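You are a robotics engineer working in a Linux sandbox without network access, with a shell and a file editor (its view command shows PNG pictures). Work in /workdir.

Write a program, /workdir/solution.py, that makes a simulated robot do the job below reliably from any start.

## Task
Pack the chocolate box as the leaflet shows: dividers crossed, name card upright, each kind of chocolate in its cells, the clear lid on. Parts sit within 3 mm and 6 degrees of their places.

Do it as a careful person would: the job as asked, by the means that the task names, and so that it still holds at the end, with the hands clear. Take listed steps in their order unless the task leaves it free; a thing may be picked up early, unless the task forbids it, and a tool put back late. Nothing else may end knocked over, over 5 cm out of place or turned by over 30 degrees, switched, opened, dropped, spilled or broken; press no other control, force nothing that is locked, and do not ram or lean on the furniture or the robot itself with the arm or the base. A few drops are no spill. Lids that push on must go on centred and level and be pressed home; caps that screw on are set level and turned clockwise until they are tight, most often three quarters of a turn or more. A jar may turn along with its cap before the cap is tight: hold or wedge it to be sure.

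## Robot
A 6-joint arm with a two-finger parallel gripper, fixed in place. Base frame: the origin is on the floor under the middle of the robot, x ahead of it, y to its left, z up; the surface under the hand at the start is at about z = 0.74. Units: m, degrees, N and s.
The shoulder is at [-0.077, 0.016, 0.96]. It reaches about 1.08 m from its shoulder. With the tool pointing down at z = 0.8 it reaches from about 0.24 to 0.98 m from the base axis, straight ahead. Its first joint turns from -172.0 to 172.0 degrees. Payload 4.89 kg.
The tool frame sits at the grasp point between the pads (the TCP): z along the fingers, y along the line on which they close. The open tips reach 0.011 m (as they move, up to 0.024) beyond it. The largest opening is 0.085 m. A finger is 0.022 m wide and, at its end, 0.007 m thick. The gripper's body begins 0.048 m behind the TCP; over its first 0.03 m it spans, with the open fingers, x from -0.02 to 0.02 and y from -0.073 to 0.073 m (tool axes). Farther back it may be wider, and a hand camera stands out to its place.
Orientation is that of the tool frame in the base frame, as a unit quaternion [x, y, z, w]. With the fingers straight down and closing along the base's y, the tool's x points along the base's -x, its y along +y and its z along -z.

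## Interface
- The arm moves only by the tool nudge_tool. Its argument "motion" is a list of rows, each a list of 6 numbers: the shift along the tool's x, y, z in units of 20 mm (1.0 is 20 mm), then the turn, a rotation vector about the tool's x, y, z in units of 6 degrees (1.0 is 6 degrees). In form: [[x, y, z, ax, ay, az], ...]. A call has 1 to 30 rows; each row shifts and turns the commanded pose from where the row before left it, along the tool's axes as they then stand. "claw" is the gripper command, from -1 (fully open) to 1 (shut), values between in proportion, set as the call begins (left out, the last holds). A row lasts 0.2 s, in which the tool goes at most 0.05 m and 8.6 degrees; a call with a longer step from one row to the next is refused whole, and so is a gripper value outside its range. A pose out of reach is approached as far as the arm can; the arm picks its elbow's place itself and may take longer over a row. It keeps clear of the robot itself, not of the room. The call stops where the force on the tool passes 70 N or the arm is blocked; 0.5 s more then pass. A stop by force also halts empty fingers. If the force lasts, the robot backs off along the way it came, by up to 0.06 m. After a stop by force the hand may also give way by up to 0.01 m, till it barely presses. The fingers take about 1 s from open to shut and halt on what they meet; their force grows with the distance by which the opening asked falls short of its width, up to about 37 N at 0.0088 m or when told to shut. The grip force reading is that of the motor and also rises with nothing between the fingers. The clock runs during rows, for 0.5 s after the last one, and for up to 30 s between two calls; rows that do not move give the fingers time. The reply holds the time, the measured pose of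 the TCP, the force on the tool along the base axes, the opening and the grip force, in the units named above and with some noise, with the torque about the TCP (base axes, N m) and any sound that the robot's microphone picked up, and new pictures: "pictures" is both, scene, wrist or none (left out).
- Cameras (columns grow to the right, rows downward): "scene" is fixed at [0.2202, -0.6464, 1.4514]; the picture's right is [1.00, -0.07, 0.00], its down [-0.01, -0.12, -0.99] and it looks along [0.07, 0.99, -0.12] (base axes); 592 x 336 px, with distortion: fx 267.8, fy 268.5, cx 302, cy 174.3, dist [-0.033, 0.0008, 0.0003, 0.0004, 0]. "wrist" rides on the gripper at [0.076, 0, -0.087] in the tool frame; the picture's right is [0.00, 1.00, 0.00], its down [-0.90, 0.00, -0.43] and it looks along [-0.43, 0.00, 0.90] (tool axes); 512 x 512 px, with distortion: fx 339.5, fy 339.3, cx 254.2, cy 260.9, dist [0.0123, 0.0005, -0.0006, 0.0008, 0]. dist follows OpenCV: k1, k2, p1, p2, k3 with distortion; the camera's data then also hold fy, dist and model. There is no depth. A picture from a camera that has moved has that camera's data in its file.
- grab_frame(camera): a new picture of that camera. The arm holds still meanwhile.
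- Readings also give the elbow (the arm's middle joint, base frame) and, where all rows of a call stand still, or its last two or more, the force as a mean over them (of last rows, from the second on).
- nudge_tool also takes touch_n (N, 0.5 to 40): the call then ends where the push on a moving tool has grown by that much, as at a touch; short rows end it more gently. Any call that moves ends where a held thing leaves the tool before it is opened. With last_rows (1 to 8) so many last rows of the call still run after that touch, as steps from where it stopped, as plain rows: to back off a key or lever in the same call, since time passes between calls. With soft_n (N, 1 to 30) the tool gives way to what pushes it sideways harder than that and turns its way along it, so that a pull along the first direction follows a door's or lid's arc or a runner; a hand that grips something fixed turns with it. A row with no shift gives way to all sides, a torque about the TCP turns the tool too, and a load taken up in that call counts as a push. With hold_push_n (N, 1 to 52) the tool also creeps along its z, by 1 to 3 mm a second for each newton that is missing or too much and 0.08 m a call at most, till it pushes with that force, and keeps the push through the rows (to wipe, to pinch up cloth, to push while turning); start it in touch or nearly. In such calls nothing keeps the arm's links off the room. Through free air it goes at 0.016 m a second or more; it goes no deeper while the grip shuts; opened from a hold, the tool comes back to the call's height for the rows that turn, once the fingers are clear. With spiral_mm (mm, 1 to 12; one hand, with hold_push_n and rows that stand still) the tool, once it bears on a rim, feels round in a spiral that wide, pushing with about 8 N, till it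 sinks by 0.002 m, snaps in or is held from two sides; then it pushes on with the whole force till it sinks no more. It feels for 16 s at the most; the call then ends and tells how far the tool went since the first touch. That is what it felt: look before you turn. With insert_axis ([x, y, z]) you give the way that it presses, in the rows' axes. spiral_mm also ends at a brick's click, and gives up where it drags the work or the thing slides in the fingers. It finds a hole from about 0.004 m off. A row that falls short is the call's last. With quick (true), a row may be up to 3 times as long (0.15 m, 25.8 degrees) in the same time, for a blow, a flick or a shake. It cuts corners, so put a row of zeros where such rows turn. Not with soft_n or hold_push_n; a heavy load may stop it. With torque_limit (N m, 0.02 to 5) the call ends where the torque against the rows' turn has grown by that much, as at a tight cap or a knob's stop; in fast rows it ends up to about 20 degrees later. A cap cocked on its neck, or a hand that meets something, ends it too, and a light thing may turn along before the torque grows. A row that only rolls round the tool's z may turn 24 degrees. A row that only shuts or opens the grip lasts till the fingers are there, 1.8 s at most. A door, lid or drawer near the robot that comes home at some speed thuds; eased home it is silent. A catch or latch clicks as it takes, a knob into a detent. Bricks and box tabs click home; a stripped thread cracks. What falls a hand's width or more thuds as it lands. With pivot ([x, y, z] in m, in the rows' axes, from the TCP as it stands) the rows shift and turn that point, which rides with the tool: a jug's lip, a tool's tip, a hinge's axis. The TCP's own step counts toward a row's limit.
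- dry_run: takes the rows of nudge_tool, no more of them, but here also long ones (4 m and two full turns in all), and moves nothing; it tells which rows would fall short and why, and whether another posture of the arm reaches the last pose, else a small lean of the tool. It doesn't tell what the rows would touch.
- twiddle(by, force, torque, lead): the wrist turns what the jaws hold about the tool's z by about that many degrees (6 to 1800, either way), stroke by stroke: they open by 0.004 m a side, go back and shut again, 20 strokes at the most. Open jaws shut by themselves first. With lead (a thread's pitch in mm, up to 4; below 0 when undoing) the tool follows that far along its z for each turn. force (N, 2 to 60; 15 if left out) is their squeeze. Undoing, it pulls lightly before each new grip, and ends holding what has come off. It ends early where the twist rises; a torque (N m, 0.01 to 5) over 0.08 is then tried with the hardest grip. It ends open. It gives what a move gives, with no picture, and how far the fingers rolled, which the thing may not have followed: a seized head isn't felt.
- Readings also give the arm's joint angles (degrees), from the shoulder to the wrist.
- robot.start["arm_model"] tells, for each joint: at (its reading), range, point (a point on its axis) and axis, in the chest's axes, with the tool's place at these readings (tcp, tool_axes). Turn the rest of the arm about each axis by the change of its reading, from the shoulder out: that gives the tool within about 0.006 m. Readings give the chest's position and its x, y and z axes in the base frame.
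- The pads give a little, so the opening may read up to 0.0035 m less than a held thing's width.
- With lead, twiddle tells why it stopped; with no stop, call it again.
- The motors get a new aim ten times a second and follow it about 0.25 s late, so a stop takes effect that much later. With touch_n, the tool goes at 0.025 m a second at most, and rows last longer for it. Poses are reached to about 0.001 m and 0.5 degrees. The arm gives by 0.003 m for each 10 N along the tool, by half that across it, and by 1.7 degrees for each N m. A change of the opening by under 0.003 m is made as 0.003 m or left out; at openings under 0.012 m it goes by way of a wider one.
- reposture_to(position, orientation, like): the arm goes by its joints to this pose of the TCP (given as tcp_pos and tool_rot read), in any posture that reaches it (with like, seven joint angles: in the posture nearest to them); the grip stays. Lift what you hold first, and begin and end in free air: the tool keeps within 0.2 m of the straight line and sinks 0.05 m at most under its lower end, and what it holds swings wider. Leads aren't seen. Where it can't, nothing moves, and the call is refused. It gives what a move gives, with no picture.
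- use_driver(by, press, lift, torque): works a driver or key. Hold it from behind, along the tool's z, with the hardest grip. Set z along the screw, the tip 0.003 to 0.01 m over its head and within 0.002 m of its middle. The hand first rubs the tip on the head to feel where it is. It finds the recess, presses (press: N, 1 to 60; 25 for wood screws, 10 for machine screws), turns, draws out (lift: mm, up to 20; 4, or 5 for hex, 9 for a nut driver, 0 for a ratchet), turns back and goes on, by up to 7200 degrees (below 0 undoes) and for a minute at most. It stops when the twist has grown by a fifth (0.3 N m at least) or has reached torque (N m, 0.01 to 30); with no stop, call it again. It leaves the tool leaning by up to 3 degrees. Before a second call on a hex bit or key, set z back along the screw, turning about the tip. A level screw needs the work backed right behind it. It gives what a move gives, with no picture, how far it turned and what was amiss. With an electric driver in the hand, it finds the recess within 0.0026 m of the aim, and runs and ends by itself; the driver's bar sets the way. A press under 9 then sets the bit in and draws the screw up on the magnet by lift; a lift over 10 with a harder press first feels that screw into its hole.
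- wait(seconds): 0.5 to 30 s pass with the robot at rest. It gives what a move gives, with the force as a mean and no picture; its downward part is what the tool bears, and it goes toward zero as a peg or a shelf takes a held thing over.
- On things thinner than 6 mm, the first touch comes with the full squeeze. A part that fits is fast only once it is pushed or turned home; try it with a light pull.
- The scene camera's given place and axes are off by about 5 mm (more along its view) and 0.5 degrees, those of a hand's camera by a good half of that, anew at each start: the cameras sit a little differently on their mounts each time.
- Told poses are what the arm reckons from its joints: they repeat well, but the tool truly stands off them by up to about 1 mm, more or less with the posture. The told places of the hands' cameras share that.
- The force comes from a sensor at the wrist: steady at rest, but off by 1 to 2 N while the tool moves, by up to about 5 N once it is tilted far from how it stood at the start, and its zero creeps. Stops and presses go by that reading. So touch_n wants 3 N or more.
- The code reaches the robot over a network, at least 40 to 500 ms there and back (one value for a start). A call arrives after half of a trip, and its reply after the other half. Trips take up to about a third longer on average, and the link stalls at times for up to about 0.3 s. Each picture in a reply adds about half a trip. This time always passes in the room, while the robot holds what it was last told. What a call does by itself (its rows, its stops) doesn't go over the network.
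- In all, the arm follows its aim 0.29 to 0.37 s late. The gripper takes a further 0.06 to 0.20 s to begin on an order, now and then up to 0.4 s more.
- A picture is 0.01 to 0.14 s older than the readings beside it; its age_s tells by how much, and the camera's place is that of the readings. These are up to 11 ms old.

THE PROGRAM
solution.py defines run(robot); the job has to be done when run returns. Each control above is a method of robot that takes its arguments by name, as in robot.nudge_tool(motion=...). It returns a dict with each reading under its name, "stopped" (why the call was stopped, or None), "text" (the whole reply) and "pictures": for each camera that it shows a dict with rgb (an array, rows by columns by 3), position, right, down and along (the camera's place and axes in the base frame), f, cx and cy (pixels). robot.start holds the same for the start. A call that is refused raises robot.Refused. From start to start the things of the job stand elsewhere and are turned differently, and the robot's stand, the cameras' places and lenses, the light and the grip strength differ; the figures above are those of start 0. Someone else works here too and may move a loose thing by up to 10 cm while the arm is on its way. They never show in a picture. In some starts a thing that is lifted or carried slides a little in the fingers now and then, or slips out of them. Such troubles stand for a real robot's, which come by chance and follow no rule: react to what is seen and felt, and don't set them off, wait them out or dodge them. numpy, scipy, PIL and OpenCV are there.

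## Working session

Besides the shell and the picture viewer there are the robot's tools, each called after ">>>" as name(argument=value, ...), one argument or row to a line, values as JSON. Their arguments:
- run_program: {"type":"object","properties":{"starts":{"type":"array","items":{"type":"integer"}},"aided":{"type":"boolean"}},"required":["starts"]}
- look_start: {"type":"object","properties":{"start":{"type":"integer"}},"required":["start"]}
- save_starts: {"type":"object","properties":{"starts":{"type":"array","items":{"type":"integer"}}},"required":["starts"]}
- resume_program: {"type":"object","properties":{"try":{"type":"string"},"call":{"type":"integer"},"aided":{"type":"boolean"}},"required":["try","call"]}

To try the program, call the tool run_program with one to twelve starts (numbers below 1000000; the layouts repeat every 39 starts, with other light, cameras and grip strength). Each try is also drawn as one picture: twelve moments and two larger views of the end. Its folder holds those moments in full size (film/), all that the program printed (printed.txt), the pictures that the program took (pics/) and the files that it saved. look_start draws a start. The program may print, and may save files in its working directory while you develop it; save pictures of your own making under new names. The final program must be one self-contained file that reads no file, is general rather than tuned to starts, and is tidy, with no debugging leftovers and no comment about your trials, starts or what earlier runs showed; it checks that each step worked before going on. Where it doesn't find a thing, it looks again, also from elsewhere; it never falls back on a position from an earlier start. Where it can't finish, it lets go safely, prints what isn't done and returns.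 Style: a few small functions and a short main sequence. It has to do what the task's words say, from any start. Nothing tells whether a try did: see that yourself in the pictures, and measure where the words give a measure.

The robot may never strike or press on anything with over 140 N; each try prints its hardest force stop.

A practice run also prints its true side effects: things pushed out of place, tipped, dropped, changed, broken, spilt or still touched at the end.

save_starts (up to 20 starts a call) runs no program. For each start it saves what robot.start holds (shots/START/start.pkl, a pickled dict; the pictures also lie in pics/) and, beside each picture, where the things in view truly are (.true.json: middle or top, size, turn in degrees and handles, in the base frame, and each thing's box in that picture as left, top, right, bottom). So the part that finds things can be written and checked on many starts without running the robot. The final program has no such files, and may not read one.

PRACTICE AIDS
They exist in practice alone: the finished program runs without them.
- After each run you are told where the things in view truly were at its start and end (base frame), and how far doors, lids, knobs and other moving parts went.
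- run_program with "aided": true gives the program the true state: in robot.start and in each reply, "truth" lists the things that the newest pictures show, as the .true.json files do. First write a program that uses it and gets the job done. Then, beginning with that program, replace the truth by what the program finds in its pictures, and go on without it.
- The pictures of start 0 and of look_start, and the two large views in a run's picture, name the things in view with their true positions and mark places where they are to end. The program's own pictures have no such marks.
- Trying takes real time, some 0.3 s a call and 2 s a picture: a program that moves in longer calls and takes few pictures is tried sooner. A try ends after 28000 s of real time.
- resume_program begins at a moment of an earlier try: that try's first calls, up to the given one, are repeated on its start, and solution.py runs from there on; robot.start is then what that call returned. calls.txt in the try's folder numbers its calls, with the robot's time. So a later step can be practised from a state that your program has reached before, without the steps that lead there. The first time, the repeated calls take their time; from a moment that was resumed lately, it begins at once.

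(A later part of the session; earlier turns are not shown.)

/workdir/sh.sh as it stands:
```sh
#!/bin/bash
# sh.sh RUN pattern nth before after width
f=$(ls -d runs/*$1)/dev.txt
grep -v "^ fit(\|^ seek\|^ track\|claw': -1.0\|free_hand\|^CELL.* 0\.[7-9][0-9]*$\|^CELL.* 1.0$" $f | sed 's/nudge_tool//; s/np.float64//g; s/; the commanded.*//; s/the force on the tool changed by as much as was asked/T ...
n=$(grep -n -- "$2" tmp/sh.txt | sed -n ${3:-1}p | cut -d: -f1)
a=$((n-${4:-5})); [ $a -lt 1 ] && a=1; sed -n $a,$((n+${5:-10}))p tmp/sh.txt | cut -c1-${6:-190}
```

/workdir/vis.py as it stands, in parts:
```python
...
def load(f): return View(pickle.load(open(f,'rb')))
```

>>> run_program(
  starts=[100,118,119,121,122,123],
)

```text
start 100: the program ran to its end; ended at 1258 s after 579 calls; force stops 0; side effects: none; picture: runs/025_start100/film.png
truly, at the start (base frame, m): chocolate box middle [0.225, 0.538, 0.751], turned -9.0 degrees; long divider middle [0.0, 0.539, 0.756], turned -9.0 degrees; long divider middle [0.005, 0.571, 0.756], turned -9.0 degrees; short divider middle [0.01, 0.603, 0.756], turned -9.0 degrees; short divider middle [0.015, 0.634, 0.756], turned -9.0 degrees; short divider middle [0.02, 0.666, 0.756], turned -9.0 degrees; name card middle [0.025, 0.698, 0.764], turned -9.0 degrees; dark chocolate middle [0.552, 0.797, 0.754], turned 34.0 degrees; dark chocolate middle [0.178, 0.723, 0.754], turned -175.0 degrees; dark chocolate middle [0.422, 0.83, 0.754], turned 168.0 degrees; dark chocolate middle [0.52, 0.449, 0.754], turned 88.0 degrees; milk chocolate middle [0.601, 0.666, 0.761], turned 98.0 degrees; milk chocolate middle [0.39, 0.51, 0.751], turned 178.0 degrees; milk chocolate middle [0.535, 0.603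, 0.761], turned 171.0 degrees; milk chocolate middle [0.321, 0.685, 0.751], turned 125.0 degrees; pink chocolate middle [0.608, 0.802, 0.752], turned -98.0 degrees
truly, at the end (base frame, m): chocolate box middle [0.227, 0.54, 0.751], turned -8.0 degrees; long divider middle [0.229, 0.556, 0.753], turned -8.0 degrees; long divider middle [0.223, 0.516, 0.753], turned 172.0 degrees; short divider middle [0.226, 0.537, 0.753], turned -98.0 degrees; short divider middle [0.187, 0.542, 0.753], turned -98.0 degrees; short divider middle [0.266, 0.531, 0.753], turned 82.0 degrees; name card middle [0.236, 0.601, 0.761], turned -8.0 degrees; dark chocolate middle [0.552, 0.797, 0.754], turned 34.0 degrees; dark chocolate middle [0.178, 0.723, 0.754], turned -175.0 degrees; dark chocolate middle [0.422, 0.83, 0.754], turned 168.0 degrees; dark chocolate middle [0.52, 0.449, 0.754], turned 88.0 degrees; milk chocolate middle [0.601, 0.666, 0.761], turned 98.0 degrees; milk chocolate middle [0.39, 0.511, 0.751], turned 176.0 degrees; milk chocolate middle [0.535, 0.603, 0.761], turned 171.0 degrees; milk chocolate middle [0.321, 0.685, 0.751], turned 125.0 degrees; pink chocolate middle [0.608, 0.802, 0.752], turned -98.0 degrees
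Trying again: it slipped out of the fingers
Trying again: it slipped out of the fingers
Trying again: it slipped out of the fingers
Trying again: it slipped out of the fingers
Trying again: it slipped out of the fingers
Trying again: it slipped out of the fingers
The box is packed.

start 118: the program ran to its end; ended at 627 s after 312 calls; force stops 0; side effects: none; picture: runs/025_start118/film.png
truly, at the start (base frame, m): chocolate box middle [0.68, 0.227, 0.751], turned 0.0 degrees; long divider middle [0.697, 0.484, 0.756], turned -93.0 degrees; long divider middle [0.729, 0.482, 0.756], turned -93.0 degrees; short divider middle [0.761, 0.48, 0.756], turned -93.0 degrees; short divider middle [0.793, 0.478, 0.756], turned -93.0 degrees; short divider middle [0.825, 0.476, 0.756], turned -93.0 degrees; name card middle [0.857, 0.474, 0.764], turned -93.0 degrees; dark chocolate middle [0.845, 0.155, 0.754], turned -141.0 degrees; dark chocolate middle [0.82, 0.073, 0.764], turned 14.0 degrees; dark chocolate middle [0.84, -0.043, 0.764], turned 127.0 degrees; dark chocolate middle [0.897, -0.089, 0.758], turned -117.0 degrees; milk chocolate middle [0.681, 0.108, 0.751], turned 56.0 degrees; milk chocolate middle [0.612, 0.056, 0.751], turned -114.0 degrees; milk chocolate middle [0.795, -0.196, 0.751], turned -9.0 degrees; milk chocolate middle [0.733, -0.172, 0.751], turned 152.0 degrees; pink chocolate middle [0.769, 0.339, 0.752], turned 65.0 degrees
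truly, at the end (base frame, m): chocolate box middle [0.679, 0.228, 0.751], turned 0.0 degrees; long divider middle [0.678, 0.245, 0.753], turned -180.0 degrees; long divider middle [0.678, 0.205, 0.753], turned -180.0 degrees; short divider middle [0.678, 0.225, 0.753], turned -90.0 degrees; short divider middle [0.639, 0.224, 0.753], turned -90.0 degrees; short divider middle [0.718, 0.225, 0.753], turned -90.0 degrees; name card middle [0.679, 0.29, 0.761], turned 0.0 degrees; dark chocolate middle [0.845, 0.155, 0.754], turned -141.0 degrees; dark chocolate middle [0.82, 0.073, 0.764], turned 14.0 degrees; dark chocolate middle [0.84, -0.043, 0.764], turned 127.0 degrees; dark chocolate middle [0.897, -0.089, 0.758], turned -117.0 degrees; milk chocolate middle [0.681, 0.108, 0.751], turned 56.0 degrees; milk chocolate middle [0.612, 0.056, 0.751], turned -114.0 degrees; milk chocolate middle [0.795, -0.196, 0.751], turned -9.0 degrees; milk chocolate middle [0.733, -0.172, 0.751], turned 152.0 degrees; pink chocolate middle [0.769, 0.339, 0.752], turned 65.0 degrees
Trying again: it slipped out of the fingers
The box is packed.

start 119: the program ran to its end; ended at 872 s after 367 calls; force stops 0; side effects: none; picture: runs/025_start119/film.png
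truly, at the start (base frame, m): chocolate box middle [0.337, 0.615, 0.751], turned -178.0 degrees; long divider middle [0.104, 0.53, 0.756], turned -8.0 degrees; long divider middle [0.108, 0.562, 0.756], turned -8.0 degrees; short divider middle [0.113, 0.593, 0.756], turned -8.0 degrees; short divider middle [0.117, 0.625, 0.756], turned -8.0 degrees; short divider middle [0.121, 0.657, 0.756], turned -8.0 degrees; name card middle [0.125, 0.689, 0.764], turned -8.0 degrees; dark chocolate middle [0.726, 0.73, 0.754], turned 8.0 degrees; dark chocolate middle [0.665, 0.753, 0.754], turned 13.0 degrees; dark chocolate middle [0.589, 0.733, 0.754], turned 0.0 degrees; dark chocolate middle [0.565, 0.396, 0.754], turned -75.0 degrees; milk chocolate middle [0.317, 0.466, 0.751], turned 95.0 degrees; milk chocolate middle [0.762, 0.613, 0.751], turned 148.0 degrees; milk chocolate middle [0.533, 0.762, 0.751], turned 47.0 degrees; milk chocolate middle [0.518, 0.705, 0.751], turned 95.0 degrees; pink chocolate middle [0.409, 0.44, 0.752], turned 99.0 degrees
truly, at the end (base frame, m): chocolate box middle [0.338, 0.615, 0.751], turned -178.0 degrees; long divider middle [0.339, 0.599, 0.753], turned 2.0 degrees; long divider middle [0.337, 0.64, 0.753], turned 2.0 degrees; short divider middle [0.449, 0.403, 0.741], turned -60.0 degrees; short divider middle [0.117, 0.626, 0.756], turned -8.0 degrees; short divider middle [0.121, 0.658, 0.756], turned -8.0 degrees; name card middle [0.125, 0.689, 0.764], turned -8.0 degrees; dark chocolate middle [0.589, 0.733, 0.754], turned 0.0 degrees; dark chocolate middle [0.565, 0.396, 0.754], turned -75.0 degrees; milk chocolate middle [0.317, 0.466, 0.751], turned 95.0 degrees; milk chocolate middle [0.762, 0.613, 0.751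], turned 148.0 degrees; milk chocolate middle [0.533, 0.762, 0.751], turned 47.0 degrees; milk chocolate middle [0.518, 0.705, 0.751], turned 95.0 degrees; pink chocolate middle [0.398, 0.436, 0.752], turned 102.0 degrees; pink chocolate middle [0.494, 0.54, 0.762], turned -117.0 degrees; white chocolate middle [0.544, 0.464, 0.75], turned 11.0 degrees
Trying again: it slipped out of the fingers
Trying again: it slipped out of the fingers
Trying again: the short divider is not between the fingers
Trying again: the short divider is not between the fingers
Trying again: the short divider is not between the fingers
Trying again: the short divider is not between the fingers
Trying again: the short divider is not between the fingers
Trying again: the short divider is not between the fingers
Trying again: the short divider is not between the fingers
Not done: short divider, short divider, short divider, name card, chocolates, lid

start 121: the program ran to its end; ended at 621 s after 305 calls; force stops 0; side effects: none; picture: runs/025_start121/film.png
truly, at the start (base frame, m): chocolate box middle [0.705, 0.031, 0.751], turned -90.0 degrees; long divider middle [0.621, 0.311, 0.756], turned -127.0 degrees; long divider middle [0.647, 0.292, 0.756], turned -127.0 degrees; short divider middle [0.673, 0.272, 0.756], turned -127.0 degrees; short divider middle [0.698, 0.253, 0.756], turned -127.0 degrees; short divider middle [0.724, 0.234, 0.756], turned -127.0 degrees; name card middle [0.749, 0.215, 0.764], turned -127.0 degrees; dark chocolate middle [0.94, -0.092, 0.754], turned -2.0 degrees; dark chocolate middle [0.732, -0.339, 0.753], turned 4.0 degrees; dark chocolate middle [0.548, -0.22, 0.754], turned -112.0 degrees; dark chocolate middle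 [0.618, -0.235, 0.764], turned 74.0 degrees; milk chocolate middle [0.53, 0.059, 0.751], turned 88.0 degrees; milk chocolate middle [0.589, 0.123, 0.751], turned 147.0 degrees; milk chocolate middle [0.486, 0.08, 0.751], turned 97.0 degrees; milk chocolate middle [0.761, -0.411, 0.751], turned 154.0 degrees; pink chocolate middle [0.52, -0.057, 0.752], turned 178.0 degrees
truly, at the end (base frame, m): chocolate box middle [0.706, 0.031, 0.751], turned -90.0 degrees; long divider middle [0.722, 0.031, 0.753], turned 90.0 degrees; long divider middle [0.682, 0.031, 0.753], turned 90.0 degrees; short divider middle [0.703, 0.032, 0.753], turned 180.0 degrees; short divider middle [0.703, 0.071, 0.753], turned -180.0 degrees; short divider middle [0.702, -0.009, 0.753], turned 179.0 degrees; name card middle [0.768, 0.03, 0.761], turned -90.0 degrees; dark chocolate middle [0.94, -0.092, 0.754], turned -2.0 degrees; dark chocolate middle [0.732, -0.339, 0.753], turned 4.0 degrees; dark chocolate middle [0.548, -0.22, 0.754], turned -112.0 degrees; dark chocolate middle [0.618, -0.235, 0.764], turned 74.0 degrees; milk chocolate middle [0.53, 0.059, 0.751], turned 88.0 degrees; milk chocolate middle [0.589, 0.123, 0.751], turned 147.0 degrees; milk chocolate middle [0.486, 0.08, 0.751], turned 97.0 degrees; milk chocolate middle [0.761, -0.411, 0.751], turned 154.0 degrees; pink chocolate middle [0.52, -0.057, 0.752], turned 178.0 degrees
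Trying again: it slipped out of the fingers
Trying again: it slipped out of the fingers
The box is packed.

start 122: the program ran to its end; ended at 802 s after 347 calls; force stops 0; side effects: none; picture: runs/025_start122/film.png
truly, at the start (base frame, m): chocolate box middle [0.383, 0.589, 0.751], turned -18.0 degrees; long divider middle [0.186, 0.492, 0.756], turned 20.0 degrees; long divider middle [0.175, 0.522, 0.756], turned 20.0 degrees; short divider middle [0.164, 0.552, 0.756], turned 20.0 degrees; short divider middle [0.153, 0.582, 0.756], turned 20.0 degrees; short divider middle [0.142, 0.612, 0.756], turned 20.0 degrees; name card middle [0.131, 0.642, 0.764], turned 20.0 degrees; dark chocolate middle [0.653, 0.66, 0.764], turned 12.0 degrees; dark chocolate middle [0.567, 0.739, 0.754], turned -169.0 degrees; dark chocolate middle [0.635, 0.732, 0.754], turned -179.0 degrees; dark chocolate middle [0.788, 0.739, 0.754], turned -156.0 degrees; milk chocolate middle [0.407, 0.433, 0.751], turned 2.0 degrees; milk chocolate middle [0.582, 0.68, 0.761], turned -27.0 degrees; milk chocolate middle [0.824, 0.503, 0.751], turned -36.0 degrees; milk chocolate middle [0.46, 0.422, 0.751], turned -114.0 degrees; pink chocolate middle [0.67, 0.555, 0.762], turned 50.0 degrees
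truly, at the end (base frame, m): chocolate box middle [0.383, 0.589, 0.751], turned -18.0 degrees; long divider middle [0.389, 0.604, 0.753], turned -18.0 degrees; long divider middle [0.55, 0.4, 0.741], turned 71.0 degrees; short divider middle [0.164, 0.552, 0.756], turned 20.0 degrees; short divider middle [0.153, 0.582, 0.756], turned 20.0 degrees; short divider middle [0.142, 0.612, 0.756], turned 20.0 degrees; name card middle [0.131, 0.642, 0.764], turned 20.0 degrees; dark chocolate middle [0.653, 0.66, 0.764], turned 12.0 degrees; dark chocolate middle [0.635, 0.732, 0.754], turned -179.0 degrees; dark chocolate middle [0.788, 0.739, 0.754], turned -156.0 degrees; milk chocolate middle [0.407, 0.433, 0.751], turned 2.0 degrees; milk chocolate middle [0.824, 0.503, 0.751], turned -36.0 degrees; milk chocolate middle [0.46, 0.422, 0.751], turned -114.0 degrees; pink chocolate middle [0.67, 0.555, 0.762], turned 50.0 degrees; pink chocolate middle [0.694, 0.381, 0.752], turned -17.0 degrees; white chocolate middle [0.745, 0.671, 0.76], turned -80.0 degrees
Trying again: it slipped out of the fingers
Trying again: it slipped out of the fingers
Trying again: the long divider is not between the fingers
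Trying again: the long divider is not between the fingers
Trying again: the long divider is not between the fingers
Trying again: the long divider is not between the fingers
Trying again: the long divider is not between the fingers
Trying again: the long divider is not between the fingers
Trying again: the long divider is not between the fingers
Not done: long divider, short divider, short divider, short divider, name card, chocolates, lid

start 123: the program ran to its end; ended at 1134 s after 477 calls; force stops 0; side effects: none; picture: runs/025_start123/film.png
truly, at the start (base frame, m): chocolate box middle [0.328, 0.602, 0.751], turned 5.0 degrees; long divider middle [0.064, 0.592, 0.756], turned -16.0 degrees; long divider middle [0.073, 0.622, 0.756], turned -16.0 degrees; short divider middle [0.082, 0.653, 0.756], turned -16.0 degrees; short divider middle [0.091, 0.684, 0.756], turned -16.0 degrees; short divider middle [0.1, 0.714, 0.756], turned -16.0 degrees; name card middle [0.109, 0.745, 0.764], turned -16.0 degrees; dark chocolate middle [0.457, 0.459, 0.754], turned -46.0 degrees; dark chocolate middle [0.759, 0.633, 0.754], turned -179.0 degrees; dark chocolate middle [0.53, 0.543, 0.764], turned -23.0 degrees; dark chocolate middle [0.478, 0.356, 0.754], turned 100.0 degrees; milk chocolate middle [0.601, 0.746, 0.751], turned 47.0 degrees; milk chocolate middle [0.602, 0.607, 0.761], turned 28.0 degrees; milk chocolate middle [0.683, 0.611, 0.752], turned 138.0 degrees; milk chocolate middle [0.71, 0.699, 0.751], turned 115.0 degrees; pink chocolate middle [0.376, 0.465, 0.752], turned 104.0 degrees
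truly, at the end (base frame, m): chocolate box middle [0.331, 0.601, 0.751], turned 5.0 degrees; long divider middle [0.33, 0.617, 0.753], turned -175.0 degrees; long divider middle [0.333, 0.577, 0.753], turned -175.0 degrees; short divider middle [0.23, 0.604, 0.741], turned -85.0 degrees; short divider middle [0.091, 0.683, 0.756], turned -17.0 degrees; short divider middle [0.1, 0.714, 0.756], turned -17.0 degrees; name card middle [0.109, 0.745, 0.764], turned -17.0 degrees; dark chocolate middle [0.457, 0.459, 0.754], turned -46.0 degrees; dark chocolate middle [0.759, 0.633, 0.754], turned -179.0 degrees; dark chocolate middle [0.53, 0.543, 0.764], turned -23.0 degrees; dark chocolate middle [0.478, 0.356, 0.754], turned 100.0 degrees; milk chocolate middle [0.601, 0.746, 0.751], turned 47.0 degrees; milk chocolate middle [0.602, 0.607, 0.761], turned 28.0 degrees; milk chocolate middle [0.683, 0.611, 0.752], turned 138.0 degrees; milk chocolate middle [0.71, 0.699, 0.751], turned 115.0 degrees; pink chocolate middle [0.376, 0.465, 0.752], turned 104.0 degrees
Trying again: it slipped out of the fingers
Trying again: the long divider is not between the fingers
Trying again: the long divider is not between the fingers
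Trying again: the long divider is not between the fingers
Trying again: it slipped out of the fingers
Trying again: the fingers met something at the short divider
Trying again: the fingers met something at the short divider
Trying again: the fingers met something at the short divider
Trying again: the fingers met something at the short divider
Trying again: the fingers met something at the short divider
Trying again: the fingers met something at the short divider
Trying again: the fingers met something at the short divider
Not done: short divider, short divider, short divider, name card, chocolates, lid
```

```bash
cd /workdir && ./sh.sh 025_start119 "DROP at" 2 0 45 230
```

```text
DROP at [199.0, 604.4, 854.9] yaw -149.35 tilt 151.1
   #126  {'claw': 0.654} tcp [0.199, 0.6044, 0.8549] F [-0.2, 0.5, -0.6] w 0.015 g 0.1
   #127  {'claw': 1.0} tcp [0.199, 0.6044, 0.8549] F [0.2, 0.7, -0.8] w 0.0 g 19.7
 insert TROUBLE it slipped out of the fingers
 fit_part TROUBLE it slipped out of the fingers
look #132 #134 #136 #138 #140 #142 #144 #146
 find_fallen(., ., short divider, (., ., 0.0120), ((#), (#)), ([0.0, 0.0, -2.0] yaw 0.00 tilt 0.0, [0.0, 4.0, -0.9] yaw 0.00 tilt 30.0, [0.0, 6.9, 2.0] yaw 0.00 tilt 60.0, [0.0, 8.0, 6.0] yaw 0.00 tilt 90.0, [0.0, 6.9, 10.0] yaw 0
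MARKS [((1.15), (0.03)), ((-1.2), (-0.03)), ((1.15), (0.03)), ((-1.2), (-0.03))]
 find_part(., ., short divider) -> [191.9, 617.5, 752.1] yaw 35.20 tilt 88.5
 plan_rescue(., short divider, [191.9, 617.5, 752.1] yaw 35.20 tilt 88.5) -> ([204.8, 617.5, 772.6] yaw -144.42 tilt 169.6, [14.0, 8.0, 18.1] yaw 180.00 tilt 90.0, 0.0270)
look #148
 plan_rescue(., short divider, [191.9, 617.5, 752.1] yaw 35.20 tilt 88.5) -> ([204.8, 617.5, 772.6] yaw -144.42 tilt 169.6, [14.0, 8.0, 18.1] yaw 180.00 tilt 90.0, 0.0270)
   #149  {'claw': 0.365} tcp [0.4516, 0.3846, 0.9826] F [-0.9, 0.6, -1.0] w 0.0269 g 0.1
   #152  {'touch_n': 4} tcp [0.2055, 0.6181, 0.7703] F [-0.3, 0.9, -0.5] w 0.0269 g 0.0
 lower(., [205.2, 617.7, 770.6] yaw -144.42 tilt 169.6) -> -0.0003
   #153  {'claw': 1.0} tcp [0.2054, 0.6181, 0.7702] F [-0.3, 0.6, -0.5] w 0.016 g 24.3
   #157  {'touch_n': 4} tcp [0.4798, 0.4043, 0.7665] F [-0.2, 0.2, -0.1] w 0.016 g 23.6 STOP stopped in row 14: TOUCH
 lower(., [479.6, 404.1, 750.4] yaw 114.50 tilt 166.0) -> 0.0161
   #158  {'claw': 0.412} tcp [0.4798, 0.4043, 0.7665] F [-0.6, 0.1, -0.6] w 0.0252 g 0.0
 set_up(., ., short divider, [191.9, 617.5, 752.1] yaw 35.20 tilt 88.5) -> None
look #164 #166 #168 #170 #172 #174 #176
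 find_fallen(., ., short divider, (., ., 0.0120), ((#), (#)), ([0.0, 0.0, -2.0] yaw 0.00 tilt 0.0, [0.0, 4.0, -0.9] yaw 0.00 tilt 30.0, [0.0, 6.9, 2.0] yaw 0.00 tilt 60.0, [0.0, 8.0, 6.0] yaw 0.00 tilt 90.0, [0.0, 6.9, 10.0] yaw 0
MARKS [((-1.2), (-0.1)), ((1.32), (0.1)), ((-1.2), (-0.1)), ((1.32), (0.1))]
 find_part(., ., short divider) -> [483.1, 416.8, 742.1] yaw -65.36 tilt 84.5
 plan_rescue(., short divider, [483.1, 416.8, 742.1] yaw -65.36 tilt 84.5) -> ([477.8, 414.4, 765.7] yaw -65.36 tilt 174.5, [-0.0, -8.0, 22.9] yaw -0.00 tilt 90.0, 0.0270)
look #178
 plan_rescue(., short divider, [483.1, 416.8, 742.1] yaw -65.36 tilt 84.5) -> ([477.8, 414.4, 765.7] yaw -65.36 tilt 174.5, [-0.0, -8.0, 22.9] yaw -0.00 tilt 90.0, 0.0270)
   #179  {'claw': 0.365} tcp [0.4512, 0.3848, 0.9829] F [0.3, 0.2, -1.0] w 0.0272 g 0.0
   #182  {'touch_n': 4} tcp [0.4776, 0.4154, 0.7657] F [0.1, -0.2, -0.2] w 0.0272 g 0.0 STOP stopped in row 17: TOUCH
 lower(., [477.6, 414.3, 763.8] yaw -65.36 tilt 174.5) -> 0.0019
   #184  {'claw': 1.0} tcp [0.4778, 0.4154, 0.7666] F [0.7, -0.2, 1.2] w 0.0 g 14.1
   #186  {'claw': 0.812} tcp [0.4777, 0.4147, 0.7665] F [0.5, 0.9, 0.6] w 0.0082 g 0.1
 set_up TROUBLE the short divider is not between the fingers
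 recover TROUBLE the short divider is not between the fingers
 fit_part TROUBLE the short divider is not between the fingers
look #192 #194 #196 #198 #200 #202 #204 #206
 find_fallen(., ., short divider, (., ., 0.0120), ((#), (#)), ([0.0, 0.0, -2.0] yaw 0.00 tilt 0.0, [0.0, 4.0, -0.9] yaw 0.00 tilt 30.0, [0.0, 6.9, 2.0] yaw 0.00 tilt 60.0, [0.0, 8.0, 6.0] yaw 0.00 tilt 90.0, [0.0, 6.9, 10.0] yaw 0
MARKS [((-1.2), (-0.09)), ((1.04), (0.09)), ((-1.2), (-0.09)), ((1.04), (0.09))]
 find_part(., ., short divider) -> [474.9, 412.4, 742.4] yaw 114.69 tilt 84.8
 plan_rescue(., short divider, [474.9, 412.4, 742.4] yaw 114.69 tilt 84.8) -> ([469.6, 410.0, 766.0] yaw -65.31 tilt 174.8, [-0.0, -8.0, 22.9] yaw 180.00 tilt 90.0, 0.0270)
look #208
 plan_rescue(., short divider, [474.9, 412.4, 742.4] yaw 114.69 tilt 84.8) -> ([469.6, 410.0, 766.0] yaw -65.31 tilt 174.8, [-0.0, -8.0, 22.9] yaw 180.00 tilt 90.0, 0.0270)
   #209  {'claw': 0.365} tcp [0.2137, 0.4282, 0.9833] F [0.6, 0.1, -0.8] w 0.0272 g 0.1
   #212  {'touch_n': 4} tcp [0.4693, 0.4102, 0.7655] F [-1.1, 0.1, 2.3] w 0.0269 g 0.0
 lower(., [469.4, 409.9, 764.0] yaw -65.31 tilt 174.8) -> 0.0015
   #213  {'claw': 1.0} tcp [0.4698, 0.4104, 0.7665] F [0.3, -0.1, 7.3] w 0.0 g 14.0
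```

```bash
cd /workdir && ./sh.sh 025_start123 "DROP at" 1 0 75 230
```

```text
DROP at [143.8, 598.7, 855.7] yaw -64.37 tilt 163.6
   #47  {'claw': 0.649} tcp [0.1439, 0.5988, 0.8557] F [0.0, -0.1, 0.2] w 0.0148 g 0.0
   #48  {'claw': 1.0} tcp [0.1439, 0.5988, 0.8557] F [0.1, 0.1, 0.5] w 0.0 g 35.3
 insert TROUBLE it slipped out of the fingers
 fit_part TROUBLE it slipped out of the fingers
look #53 #55 #57 #59 #61 #63 #65 #67
 find_fallen(., ., long divider, (., ., 0.0120), ((#), (#)), ([0.0, 0.0, -2.0] yaw 0.00 tilt 0.0, [0.0, 4.0, -0.9] yaw 0.00 tilt 30.0, [0.0, 6.9, 2.0] yaw 0.00 tilt 60.0, [0.0, 8.0, 6.0] yaw 0.00 tilt 90.0, [0.0, 6.9, 10.0] yaw 0.
MARKS [((-1.1), (0.13)), ((1.56), (-0.13)), ((-1.1), (0.13)), ((1.56), (-0.13))]
 find_part(., ., long divider) -> [134.4, 588.1, 762.9] yaw 116.25 tilt 97.7
 plan_rescue(., long divider, [134.4, 588.1, 762.9] yaw 116.25 tilt 97.7) -> ([139.6, 553.8, 773.7] yaw -63.75 tilt 165.3, [-30.0, -8.0, 18.9] yaw 180.00 tilt 90.0, 0.0270)
look #69
 plan_rescue(., long divider, [134.4, 588.1, 762.9] yaw 116.25 tilt 97.7) -> ([94.0, 646.2, 796.5] yaw -63.75 tilt 165.3, [75.5, -8.0, 18.9] yaw 180.00 tilt 90.0, 0.0270)
   #70  {'claw': 0.365} tcp [0.1551, 0.4427, 0.9833] F [0.0, 0.1, 0.3] w 0.0268 g 0.1
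   #73  {'touch_n': 4} tcp [0.0944, 0.646, 0.7936] F [0.1, 0.2, -0.1] w 0.0268 g 0.1
 lower(., [94.1, 646.7, 794.5] yaw -63.75 tilt 165.3) -> -0.0009
   #74  {'claw': 1.0} tcp [0.0944, 0.6461, 0.7936] F [0.2, 0.0, 0.3] w 0.0161 g 44.0
   #78  {'touch_n': 4} tcp [0.4193, 0.292, 0.7641] F [1.2, 0.0, 0.6] w 0.0161 g 43.7 STOP stopped in row 15: TOUCH
 lower(., [417.6, 291.3, 748.4] yaw 128.62 tilt 180.0) -> 0.0157
   #79  {'claw': 0.409} tcp [0.4193, 0.292, 0.7641] F [0.8, -0.2, 0.7] w 0.0255 g 0.0
 set_up(., ., long divider, [134.4, 588.1, 762.9] yaw 116.25 tilt 97.7) -> None
look #85 #87 #89 #91 #93 #95 #97
 find_fallen(., ., long divider, (., ., 0.0120), ((#), (#)), ([0.0, 0.0, -2.0] yaw 0.00 tilt 0.0, [0.0, 4.0, -0.9] yaw 0.00 tilt 30.0, [0.0, 6.9, 2.0] yaw 0.00 tilt 60.0, [0.0, 8.0, 6.0] yaw 0.00 tilt 90.0, [0.0, 6.9, 10.0] yaw 0.
MARKS [((2.07), (-0.17)), ((-1.2), (0.17)), ((2.07), (-0.17)), ((-1.2), (0.17))]
 find_part(., ., long divider) -> [366.4, 345.0, 744.6] yaw 128.66 tilt 99.8
 plan_rescue(., long divider, [366.4, 345.0, 744.6] yaw 128.66 tilt 99.8) -> ([371.6, 349.3, 766.2] yaw 128.66 tilt 177.8, [-0.0, -8.0, 22.9] yaw -0.00 tilt 90.0, 0.0270)
look #99
 plan_rescue(., long divider, [366.4, 345.0, 744.6] yaw 128.66 tilt 99.8) -> ([371.1, 348.9, 762.3] yaw 128.66 tilt 177.8, [-0.0, -8.0, 18.9] yaw -0.00 tilt 90.0, 0.0270)
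   #100  {'claw': 0.365} tcp [0.3354, 0.3125, 0.983] F [0.3, 0.1, -0.4] w 0.0273 g 0.1
   #103  {'touch_n': 4} tcp [0.3711, 0.349, 0.7642] F [0.0, -0.5, 0.4] w 0.0273 g 0.2 STOP stopped in row 16: TOUCH
 lower(., [371.2, 348.9, 760.3] yaw 128.66 tilt 177.8) -> 0.0039
   #105  {'claw': 1.0} tcp [0.371, 0.3488, 0.7665] F [-0.9, -1.6, 6.1] w 0.0 g 33.6
   #107  {'claw': 0.812} tcp [0.3711, 0.3488, 0.7668] F [-0.2, -0.1, -0.2] w 0.0081 g 0.1
 set_up TROUBLE the long divider is not between the fingers
 recover TROUBLE the long divider is not between the fingers
 fit_part TROUBLE the long divider is not between the fingers
look #113 #115 #117 #119 #121 #123 #125 #127
 find_fallen(., ., long divider, (., ., 0.0120), ((#), (#)), ([0.0, 0.0, -2.0] yaw 0.00 tilt 0.0, [0.0, 4.0, -0.9] yaw 0.00 tilt 30.0, [0.0, 6.9, 2.0] yaw 0.00 tilt 60.0, [0.0, 8.0, 6.0] yaw 0.00 tilt 90.0, [0.0, 6.9, 10.0] yaw 0.
MARKS [((1.92), (-0.18)), ((-1.19), (0.18)), ((1.92), (-0.18)), ((-1.19), (0.18))]
 find_part(., ., long divider) -> [368.5, 346.9, 745.1] yaw 128.80 tilt 100.2
 plan_rescue(., long divider, [368.5, 346.9, 745.1] yaw 128.80 tilt 100.2) -> ([377.8, 354.5, 766.3] yaw 128.80 tilt 169.8, [-0.0, -8.0, 22.9] yaw -0.00 tilt 90.0, 0.0270)
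look #129
 plan_rescue(., long divider, [368.5, 346.9, 745.1] yaw 128.80 tilt 100.2) -> ([377.8, 354.5, 766.3] yaw 128.80 tilt 169.8, [-0.0, -8.0, 22.9] yaw -0.00 tilt 90.0, 0.0270)
   #130  {'claw': 0.365} tcp [0.2085, 0.3888, 0.9827] F [0.1, -0.2, -0.5] w 0.0276 g 0.1
   #133  {'touch_n': 4} tcp [0.378, 0.3539, 0.7666] F [-0.3, 0.6, 0.3] w 0.0276 g 0.1 STOP stopped in row 17: TOUCH
 lower(., [377.5, 354.3, 764.3] yaw 128.80 tilt 169.8) -> 0.0023
   #135  {'claw': 1.0} tcp [0.3779, 0.3539, 0.7667] F [-0.5, 0.7, 0.3] w 0.0 g 34.9
   #137  {'claw': 0.812} tcp [0.3779, 0.3539, 0.767] F [-0.6, 0.5, -0.3] w 0.0081 g 0.1
 set_up TROUBLE the long divider is not between the fingers
 recover TROUBLE the long divider is not between the fingers
 fit_part TROUBLE the long divider is not between the fingers
look #143 #145 #147 #149 #151 #153 #155 #157
 find_fallen(., ., long divider, (., ., 0.0120), ((#), (#)), ([0.0, 0.0, -2.0] yaw 0.00 tilt 0.0, [0.0, 4.0, -0.9] yaw 0.00 tilt 30.0, [0.0, 6.9, 2.0] yaw 0.00 tilt 60.0, [0.0, 8.0, 6.0] yaw 0.00 tilt 90.0, [0.0, 6.9, 10.0] yaw 0.
MARKS [((2.14), (-0.16)), ((-1.2), (0.16)), ((2.14), (-0.16)), ((-1.2), (0.16))]
 find_part(., ., long divider) -> [363.6, 342.4, 744.6] yaw 129.53 tilt 99.0
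 plan_rescue(., long divider, [363.6, 342.4, 744.6] yaw 129.53 tilt 99.0) -> ([378.2, 334.9, 766.3] yaw 129.53 tilt 177.0, [15.0, -8.0, 22.9] yaw -0.00 tilt 90.0, 0.0270)
look #159
 plan_rescue(., long divider, [363.6, 342.4, 744.6] yaw 129.53 tilt 99.0) -> ([378.2, 334.9, 766.3] yaw 129.53 tilt 177.0, [15.0, -8.0, 22.9] yaw -0.00 tilt 90.0, 0.0270)
   #160  {'claw': 0.365} tcp [0.2082, 0.3893, 0.9827] F [0.1, -0.5, -0.2] w 0.0273 g 0.1
   #163  {'touch_n': 4} tcp [0.3787, 0.335, 0.7645] F [0.6, -0.5, 0.1] w 0.0273 g 0.1 STOP stopped in row 16: TOUCH
 lower(., [378.3, 335.0, 764.3] yaw 129.53 tilt 177.0) -> 0.0002
   #165  {'claw': 1.0} tcp [0.3783, 0.335, 0.7662] F [-1.0, -0.7, 5.6] w 0.0 g 33.6
   #167  {'claw': 0.812} tcp [0.3784, 0.335, 0.7665] F [0.3, 0.1, 0.2] w 0.0081 g 0.1
 set_up TROUBLE the long divider is not between the fingers
 recover TROUBLE the long divider is not between the fingers
 fit_part TROUBLE the long divider is not between the fingers
look #173 #175 #177 #179 #181 #183 #185 #187
 find_fallen(., ., long divider, (., ., 0.0120), ((#), (#)), ([0.0, 0.0, -2.0] yaw 0.00 tilt 0.0, [0.0, 4.0, -0.9] yaw 0.00 tilt 30.0, [0.0, 6.9, 2.0] yaw 0.00 tilt 60.0, [0.0, 8.0, 6.0] yaw 0.00 tilt 90.0, [0.0, 6.9, 10.0] yaw 0.
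MARKS [((2.14), (-0.17)), ((-1.2), (0.17)), ((2.14), (-0.17)), ((-1.2), (0.17))]
 find_part(., ., long divider) -> [368.8, 346.9, 745.3] yaw 130.28 tilt 99.8
 plan_rescue(., long divider, [368.8, 346.9, 745.3] yaw 130.28 tilt 99.8) -> ([369.6, 355.3, 764.8] yaw 129.73 tilt 165.6, [-0.6, -8.0, 21.7] yaw -0.00 tilt 90.0, 0.0270)
look #189
 plan_rescue(., long divider, [368.8, 346.9, 745.3] yaw 130.28 tilt 99.8) -> ([369.6, 355.3, 764.8] yaw 129.73 tilt 165.6, [-0.6, -8.0, 21.7] yaw -0.00 tilt 90.0, 0.0270)
   #190  {'claw': 0.365} tcp [0.2088, 0.3894, 0.9831] F [0.5, -0.2, 0.2] w 0.0273 g 0.1
   #193  {'touch_n': 4} tcp [0.3695, 0.3561, 0.7663] F [0.3, -0.2, 0.2] w 0.0273 g 0.0 STOP stopped in row 17: TOUCH
 lower(., [370.0, 354.9, 762.9] yaw 129.73 tilt 165.6) -> 0.0034
   #195  {'claw': 1.0} tcp [0.3692, 0.3561, 0.7668] F [0.4, 0.4, -0.4] w 0.0161 g 43.8
```

```bash
cd /workdir && ./sh.sh 025_start123 "#195" 1 0 75 200 | grep -v "find_fallen\|recover TROUBLE\|fit_part TROUBLE"; python - <<'E'
import json,glob
f=sorted(glob.glob('shots/*/pics/*wrist*.true.json')+glob.glob('shots/*/*wrist*.true.json'))[0]
d=json.load(open(f))
for t in (d if isinstance(d,list) else d['things'])[:8]: print(t)
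E
```

```text
   #195  {'claw': 1.0} tcp [0.3692, 0.3561, 0.7668] F [0.4, 0.4, -0.4] w 0.0161 g 43.8
   #201  {'claw': 0.48} tcp [0.2379, 0.4681, 0.9897] F [-2.4, 0.8, 1.3] w 0.0224 g 0.1
   #203  {'claw': 1.0} tcp [0.2379, 0.4681, 0.9897] F [-2.2, 1.1, 1.5] w 0.0029 g 39.0
 topple(., long divider, [-0.6, -8.0, 21.7] yaw -0.00 tilt 90.0, [0.2242, 0.4303, 0.74]) -> [0.0, 0.0, 22.5] yaw -14.00 tilt 180.0
   #207  {'touch_n': 4} tcp [0.2237, 0.4299, 0.7793] F [0.0, 0.1, 0.2] w 0.0029 g 39.1 STOP stopped in row 7: TOUCH
 lower(., [224.2, 430.3, 750.5] yaw -84.89 tilt 180.0) -> 0.0288
   #208  {'claw': 0.72} tcp [0.2237, 0.4299, 0.7793] F [-0.3, -0.4, 0.2] w 0.012 g 0.0
 set_up(., ., long divider, [368.8, 346.9, 745.3] yaw 130.28 tilt 99.8) -> None
look #214 #216 #218 #220 #222 #224 #226
MARKS [((-0.36), (-1.0)), ((0.48), (1.0)), ((-0.36), (-1.0)), ((0.48), (1.0))]
 find_part(., ., long divider) -> [223.8, 429.8, 741.6] yaw -84.78 tilt 0.3
 plan_rescue(., long divider, [223.8, 429.8, 741.6] yaw -84.78 tilt 0.3) -> ([223.6, 429.9, 775.0] yaw -84.78 tilt 179.7, [0.0, 0.0, 33.4] yaw -0.00 tilt 180.0, 0.0190)
 recover(., ., long divider) -> [223.7, 429.8, 741.6] yaw -84.78 tilt 0.0
   #227  {'claw': 0.576} tcp [0.258, 0.3947, 0.8746] F [0.1, 0.0, -0.7] w 0.0179 g 0.0
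look #230
 fit_slot(., long divider, [223.7, 429.8, 741.6] yaw -84.78 tilt 0.0) -> ([223.5, 430.0, 741.6] yaw -84.78 tilt 0.0, 0.9803)
look #232
 fit_slot(., long divider, [223.5, 430.0, 741.6] yaw -84.78 tilt 0.0) -> ([223.0, 430.1, 741.6] yaw -84.82 tilt 0.0, 0.9730)
   #233  {'touch_n': 6} tcp [0.2229, 0.4293, 0.774] F [-0.6, -0.4, 0.0] w 0.0179 g 0.1
 lower(., [223.0, 430.1, 774.0] yaw -84.82 tilt 180.0, 6, 0.0040) -> 0.0000
   #234  {'claw': 1.0} tcp [0.2229, 0.4293, 0.7739] F [-0.8, -0.1, -0.7] w 0.0031 g 39.1
 take_part(., ., long divider, [223.7, 429.8, 741.6] yaw -84.78 tilt 0.0) -> [-0.7, -0.0, 32.3] yaw -0.00 tilt 180.0
look #238
 fit_hold(., long divider, [-0.7, -0.0, 32.3] yaw -0.00 tilt 180.0) -> ([-0.8, 0.7, 32.3] yaw -0.05 tilt 180.0, 1.0000)
   #240  {'touch_n': 6} tcp [0.3275, 0.6167, 0.787] F [-0.3, -0.5, 1.4] w 0.0029 g 38.7 STOP stopped in row 11: TOUCH
 lower(., [327.4, 616.2, 774.3] yaw -175.68 tilt 180.0, 6, 0.0015) -> 0.0127
look #243
 fit_hold(., long divider, [-0.8, 0.7, 32.3] yaw -0.05 tilt 180.0) -> ([-1.3, 0.2, 32.3] yaw 0.07 tilt 180.0, 0.9854)
   #245  {'touch_n': 6} tcp [0.3281, 0.6172, 0.7842] F [0.3, 0.0, -0.1] w 0.0029 g 39.0 STOP stopped in row 13: TOUCH
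 lower(., [327.7, 617.5, 774.3] yaw -175.47 tilt 180.0, 6, 0.0015) -> 0.0099
look #248
 fit_hold(., long divider, [-1.3, 0.2, 32.3] yaw 0.07 tilt 180.0) -> ([-1.0, 0.5, 32.3] yaw 0.10 tilt 180.0, 0.9852)
   #250  {'touch_n': 6} tcp [0.3283, 0.6161, 0.7786] F [0.2, 0.0, 0.3] w 0.0029 g 38.6 STOP stopped in row 16: TOUCH
 lower(., [328.1, 615.8, 774.3] yaw -175.44 tilt 180.0, 6, 0.0015) -> 0.0043
   #251  {'claw': 0.72} tcp [0.3278, 0.6153, 0.7785] F [0.4, -0.1, 0.0] w 0.012 g 0.1
   #254  {'claw': 1.0} tcp [0.3282, 0.6158, 0.8136] F [-0.5, -0.4, -0.4] w 0.0 g 35.6
   #257  {'touch_n': 6} tcp [0.3286, 0.6168, 0.7847] F [-0.1, -0.2, 2.9] w 0.0 g 34.1
 lower(., [329.0, 617.2, 783.4] yaw -175.54 tilt 180.0, 6, 0.0015) -> 0.0013
 press_home(., long divider, box [330.2, 601.3, 740.0] yaw 4.46 tilt 0.0) -> None
 insert(., long divider, box [330.2, 601.3, 740.0] yaw 4.46 tilt 0.0, [-0.7, -0.0, 32.3] yaw -0.00 tilt 180.0) -> None
look #262
PLACE long divider [2.0, 0.6, 0.2] 0.94
 in_place(., long divider, box [330.0, 600.0, 740.0] yaw 4.73 tilt 0.0) -> True
 fit_part(., ., long divider) -> None
look #264
   #265  {'claw': 0.576} tcp [0.0873, 0.6532, 0.9027] F [-0.2, 0.4, -0.6] w 0.0179 g 0.0
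look #268
 fit_slot(., long divider, [74.3, 621.6, 748.0] yaw -16.50 tilt 0.0) -> ([73.5, 621.3, 748.0] yaw -16.48 tilt 0.0, 0.9706)
look #270
 fit_slot(., long divider, [73.5, 621.3, 748.0] yaw -16.48 tilt 0.0) -> ([74.0, 621.4, 748.0] yaw -16.46 tilt 0.0, 0.9507)
   #271  {'touch_n': 6} tcp [0.0737, 0.6218, 0.7804] F [-0.5, -0.3, -0.5] w 0.0179 g 0.1
 lower(., [74.0, 621.4, 780.4] yaw -16.46 tilt 180.0, 6, 0.0040) -> 0.0000
   #272  {'claw': 1.0} tcp [0.0737, 0.6218, 0.7803] F [-0.5, 0.1, -0.3] w 0.0029 g 38.9
 take_part(., ., long divider, [74.3, 621.6, 748.0] yaw -16.50 tilt 0.0) -> [0.5, -0.0, 32.3] yaw -0.00 tilt 180.0
look #276
 fit_hold(., long divider, [0.5, -0.0, 32.3] yaw -0.00 tilt 180.0) -> ([0.1, 0.3, 32.3] yaw -0.06 tilt 180.0, 0.9923)
   #278  {'touch_n': 6} tcp [0.3322, 0.5758, 0.7771] F [0.8, 0.8, 0.6] w 0.0029 g 38.8 STOP stopped in row 16: TOUCH
 lower(., [332.5, 576.3, 774.3] yaw -175.28 tilt 180.0, 6, 0.0015) -> 0.0028
   #279  {'claw': 0.72} tcp [0.3322, 0.5759, 0.7772] F [0.5, 0.7, 0.0] w 0.012 g 0.1
 insert(., long divider, box [330.4, 600.5, 740.0] yaw 4.78 tilt 0.0, [0.5, -0.0, 32.3] yaw -0.00 tilt 180.0) -> None
look #285
PLACE long divider [-0.0, 0.2, 0.0] 0.93
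 in_place(., long divider, box [329.9, 599.7, 740.0] yaw 4.77 tilt 0.0) -> True
 fit_part(., ., long divider) -> None
look #287
   #288  {'claw': 0.576} tcp [0.0873, 0.6526, 0.9025] F [0.4, 0.2, -0.1] w 0.0177 g 0.1
look #291
 fit_slot(., short divider, [83.2, 651.4, 748.0] yaw -16.67 tilt 0.0) -> ([82.2, 651.9, 748.0] yaw -16.65 tilt 0.0, 0.9867)
look #293
 fit_slot(., short divider, [82.2, 651.9, 748.0] yaw -16.65 tilt 0.0) -> ([82.6, 652.0, 748.0] yaw -16.66 tilt 0.0, 0.9879)
   #294  {'touch_n': 6} tcp [0.0832, 0.652, 0.7797] F [0.4, -0.1, 0.0] w 0.0177 g 0.1
 lower(., [82.6, 652.0, 780.4] yaw -16.66 tilt 180.0, 6, 0.0040) -> -0.0007
   #295  {'claw': 1.0} tcp [0.083, 0.6521, 0.7798] F [0.7, -0.2, -0.4] w 0.0029 g 38.3
 take_part(., ., short divider, [83.2, 651.4, 748.0] yaw -16.67 tilt 0.0) -> [-0.3, -0.0, 31.8] yaw -0.00 tilt 180.0
DROP at [247.6, 614.1, 855.0] yaw -62.50 tilt 151.0
{'name': 'chocolate box', 'centre': [0.394, 0.652, 0.751], 'size': [0.177, 0.145, 0.023], 'yaw': -10.0, 'tilt': 0, 'foot_top_z': [0.74, 0.763], 'box': [301, 382, 400, 478]}
{'name': 'long divider', 'centre': [0.177, 0.687, 0.756], 'size': [0.159, 0.003, 0.016], 'yaw': -12.0, 'tilt': 0, 'foot_top_z': [0.748, 0.764], 'box': [404, 271, 437, 330]}
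{'name': 'long divider', 'centre': [0.184, 0.718, 0.756], 'size': [0.159, 0.003, 0.016], 'yaw': -12.0, 'tilt': 0, 'foot_top_z': [0.748, 0.764], 'box': [422, 275, 462, 345]}
{'name': 'short divider', 'centre': [0.19, 0.749, 0.756], 'size': [0.118, 0.003, 0.016], 'yaw': -12.0, 'tilt': 0, 'foot_top_z': [0.748, 0.764], 'box': [436, 294, 479, 363]}
{'name': 'short divider', 'centre': [0.197, 0.781, 0.756], 'size': [0.118, 0.003, 0.016], 'yaw': -12.0, 'tilt': 0, 'foot_top_z': [0.748, 0.764], 'box': [451, 298, 503, 375]}
{'name': 'short divider', 'centre': [0.204, 0.812, 0.756], 'size': [0.118, 0.003, 0.016], 'yaw': -12.0, 'tilt': 0, 'foot_top_z': [0.748, 0.764], 'box': [472, 303, 516, 378]}
{'name': 'name card', 'centre': [0.21, 0.843, 0.764], 'size': [0.158, 0.003, 0.032], 'yaw': -12.0, 'tilt': 0, 'foot_top_z': [0.748, 0.78], 'box': [485, 344, 516, 401]}
{'name': 'dark chocolate', 'centre': [0.374, 0.42, 0.754], 'size': [0.027, 0.027, 0.027], 'yaw': -148.0, 'tilt': 0, 'foot_top_z': [0.74, 0.767], 'box': [205, 413, 223, 436]}
```

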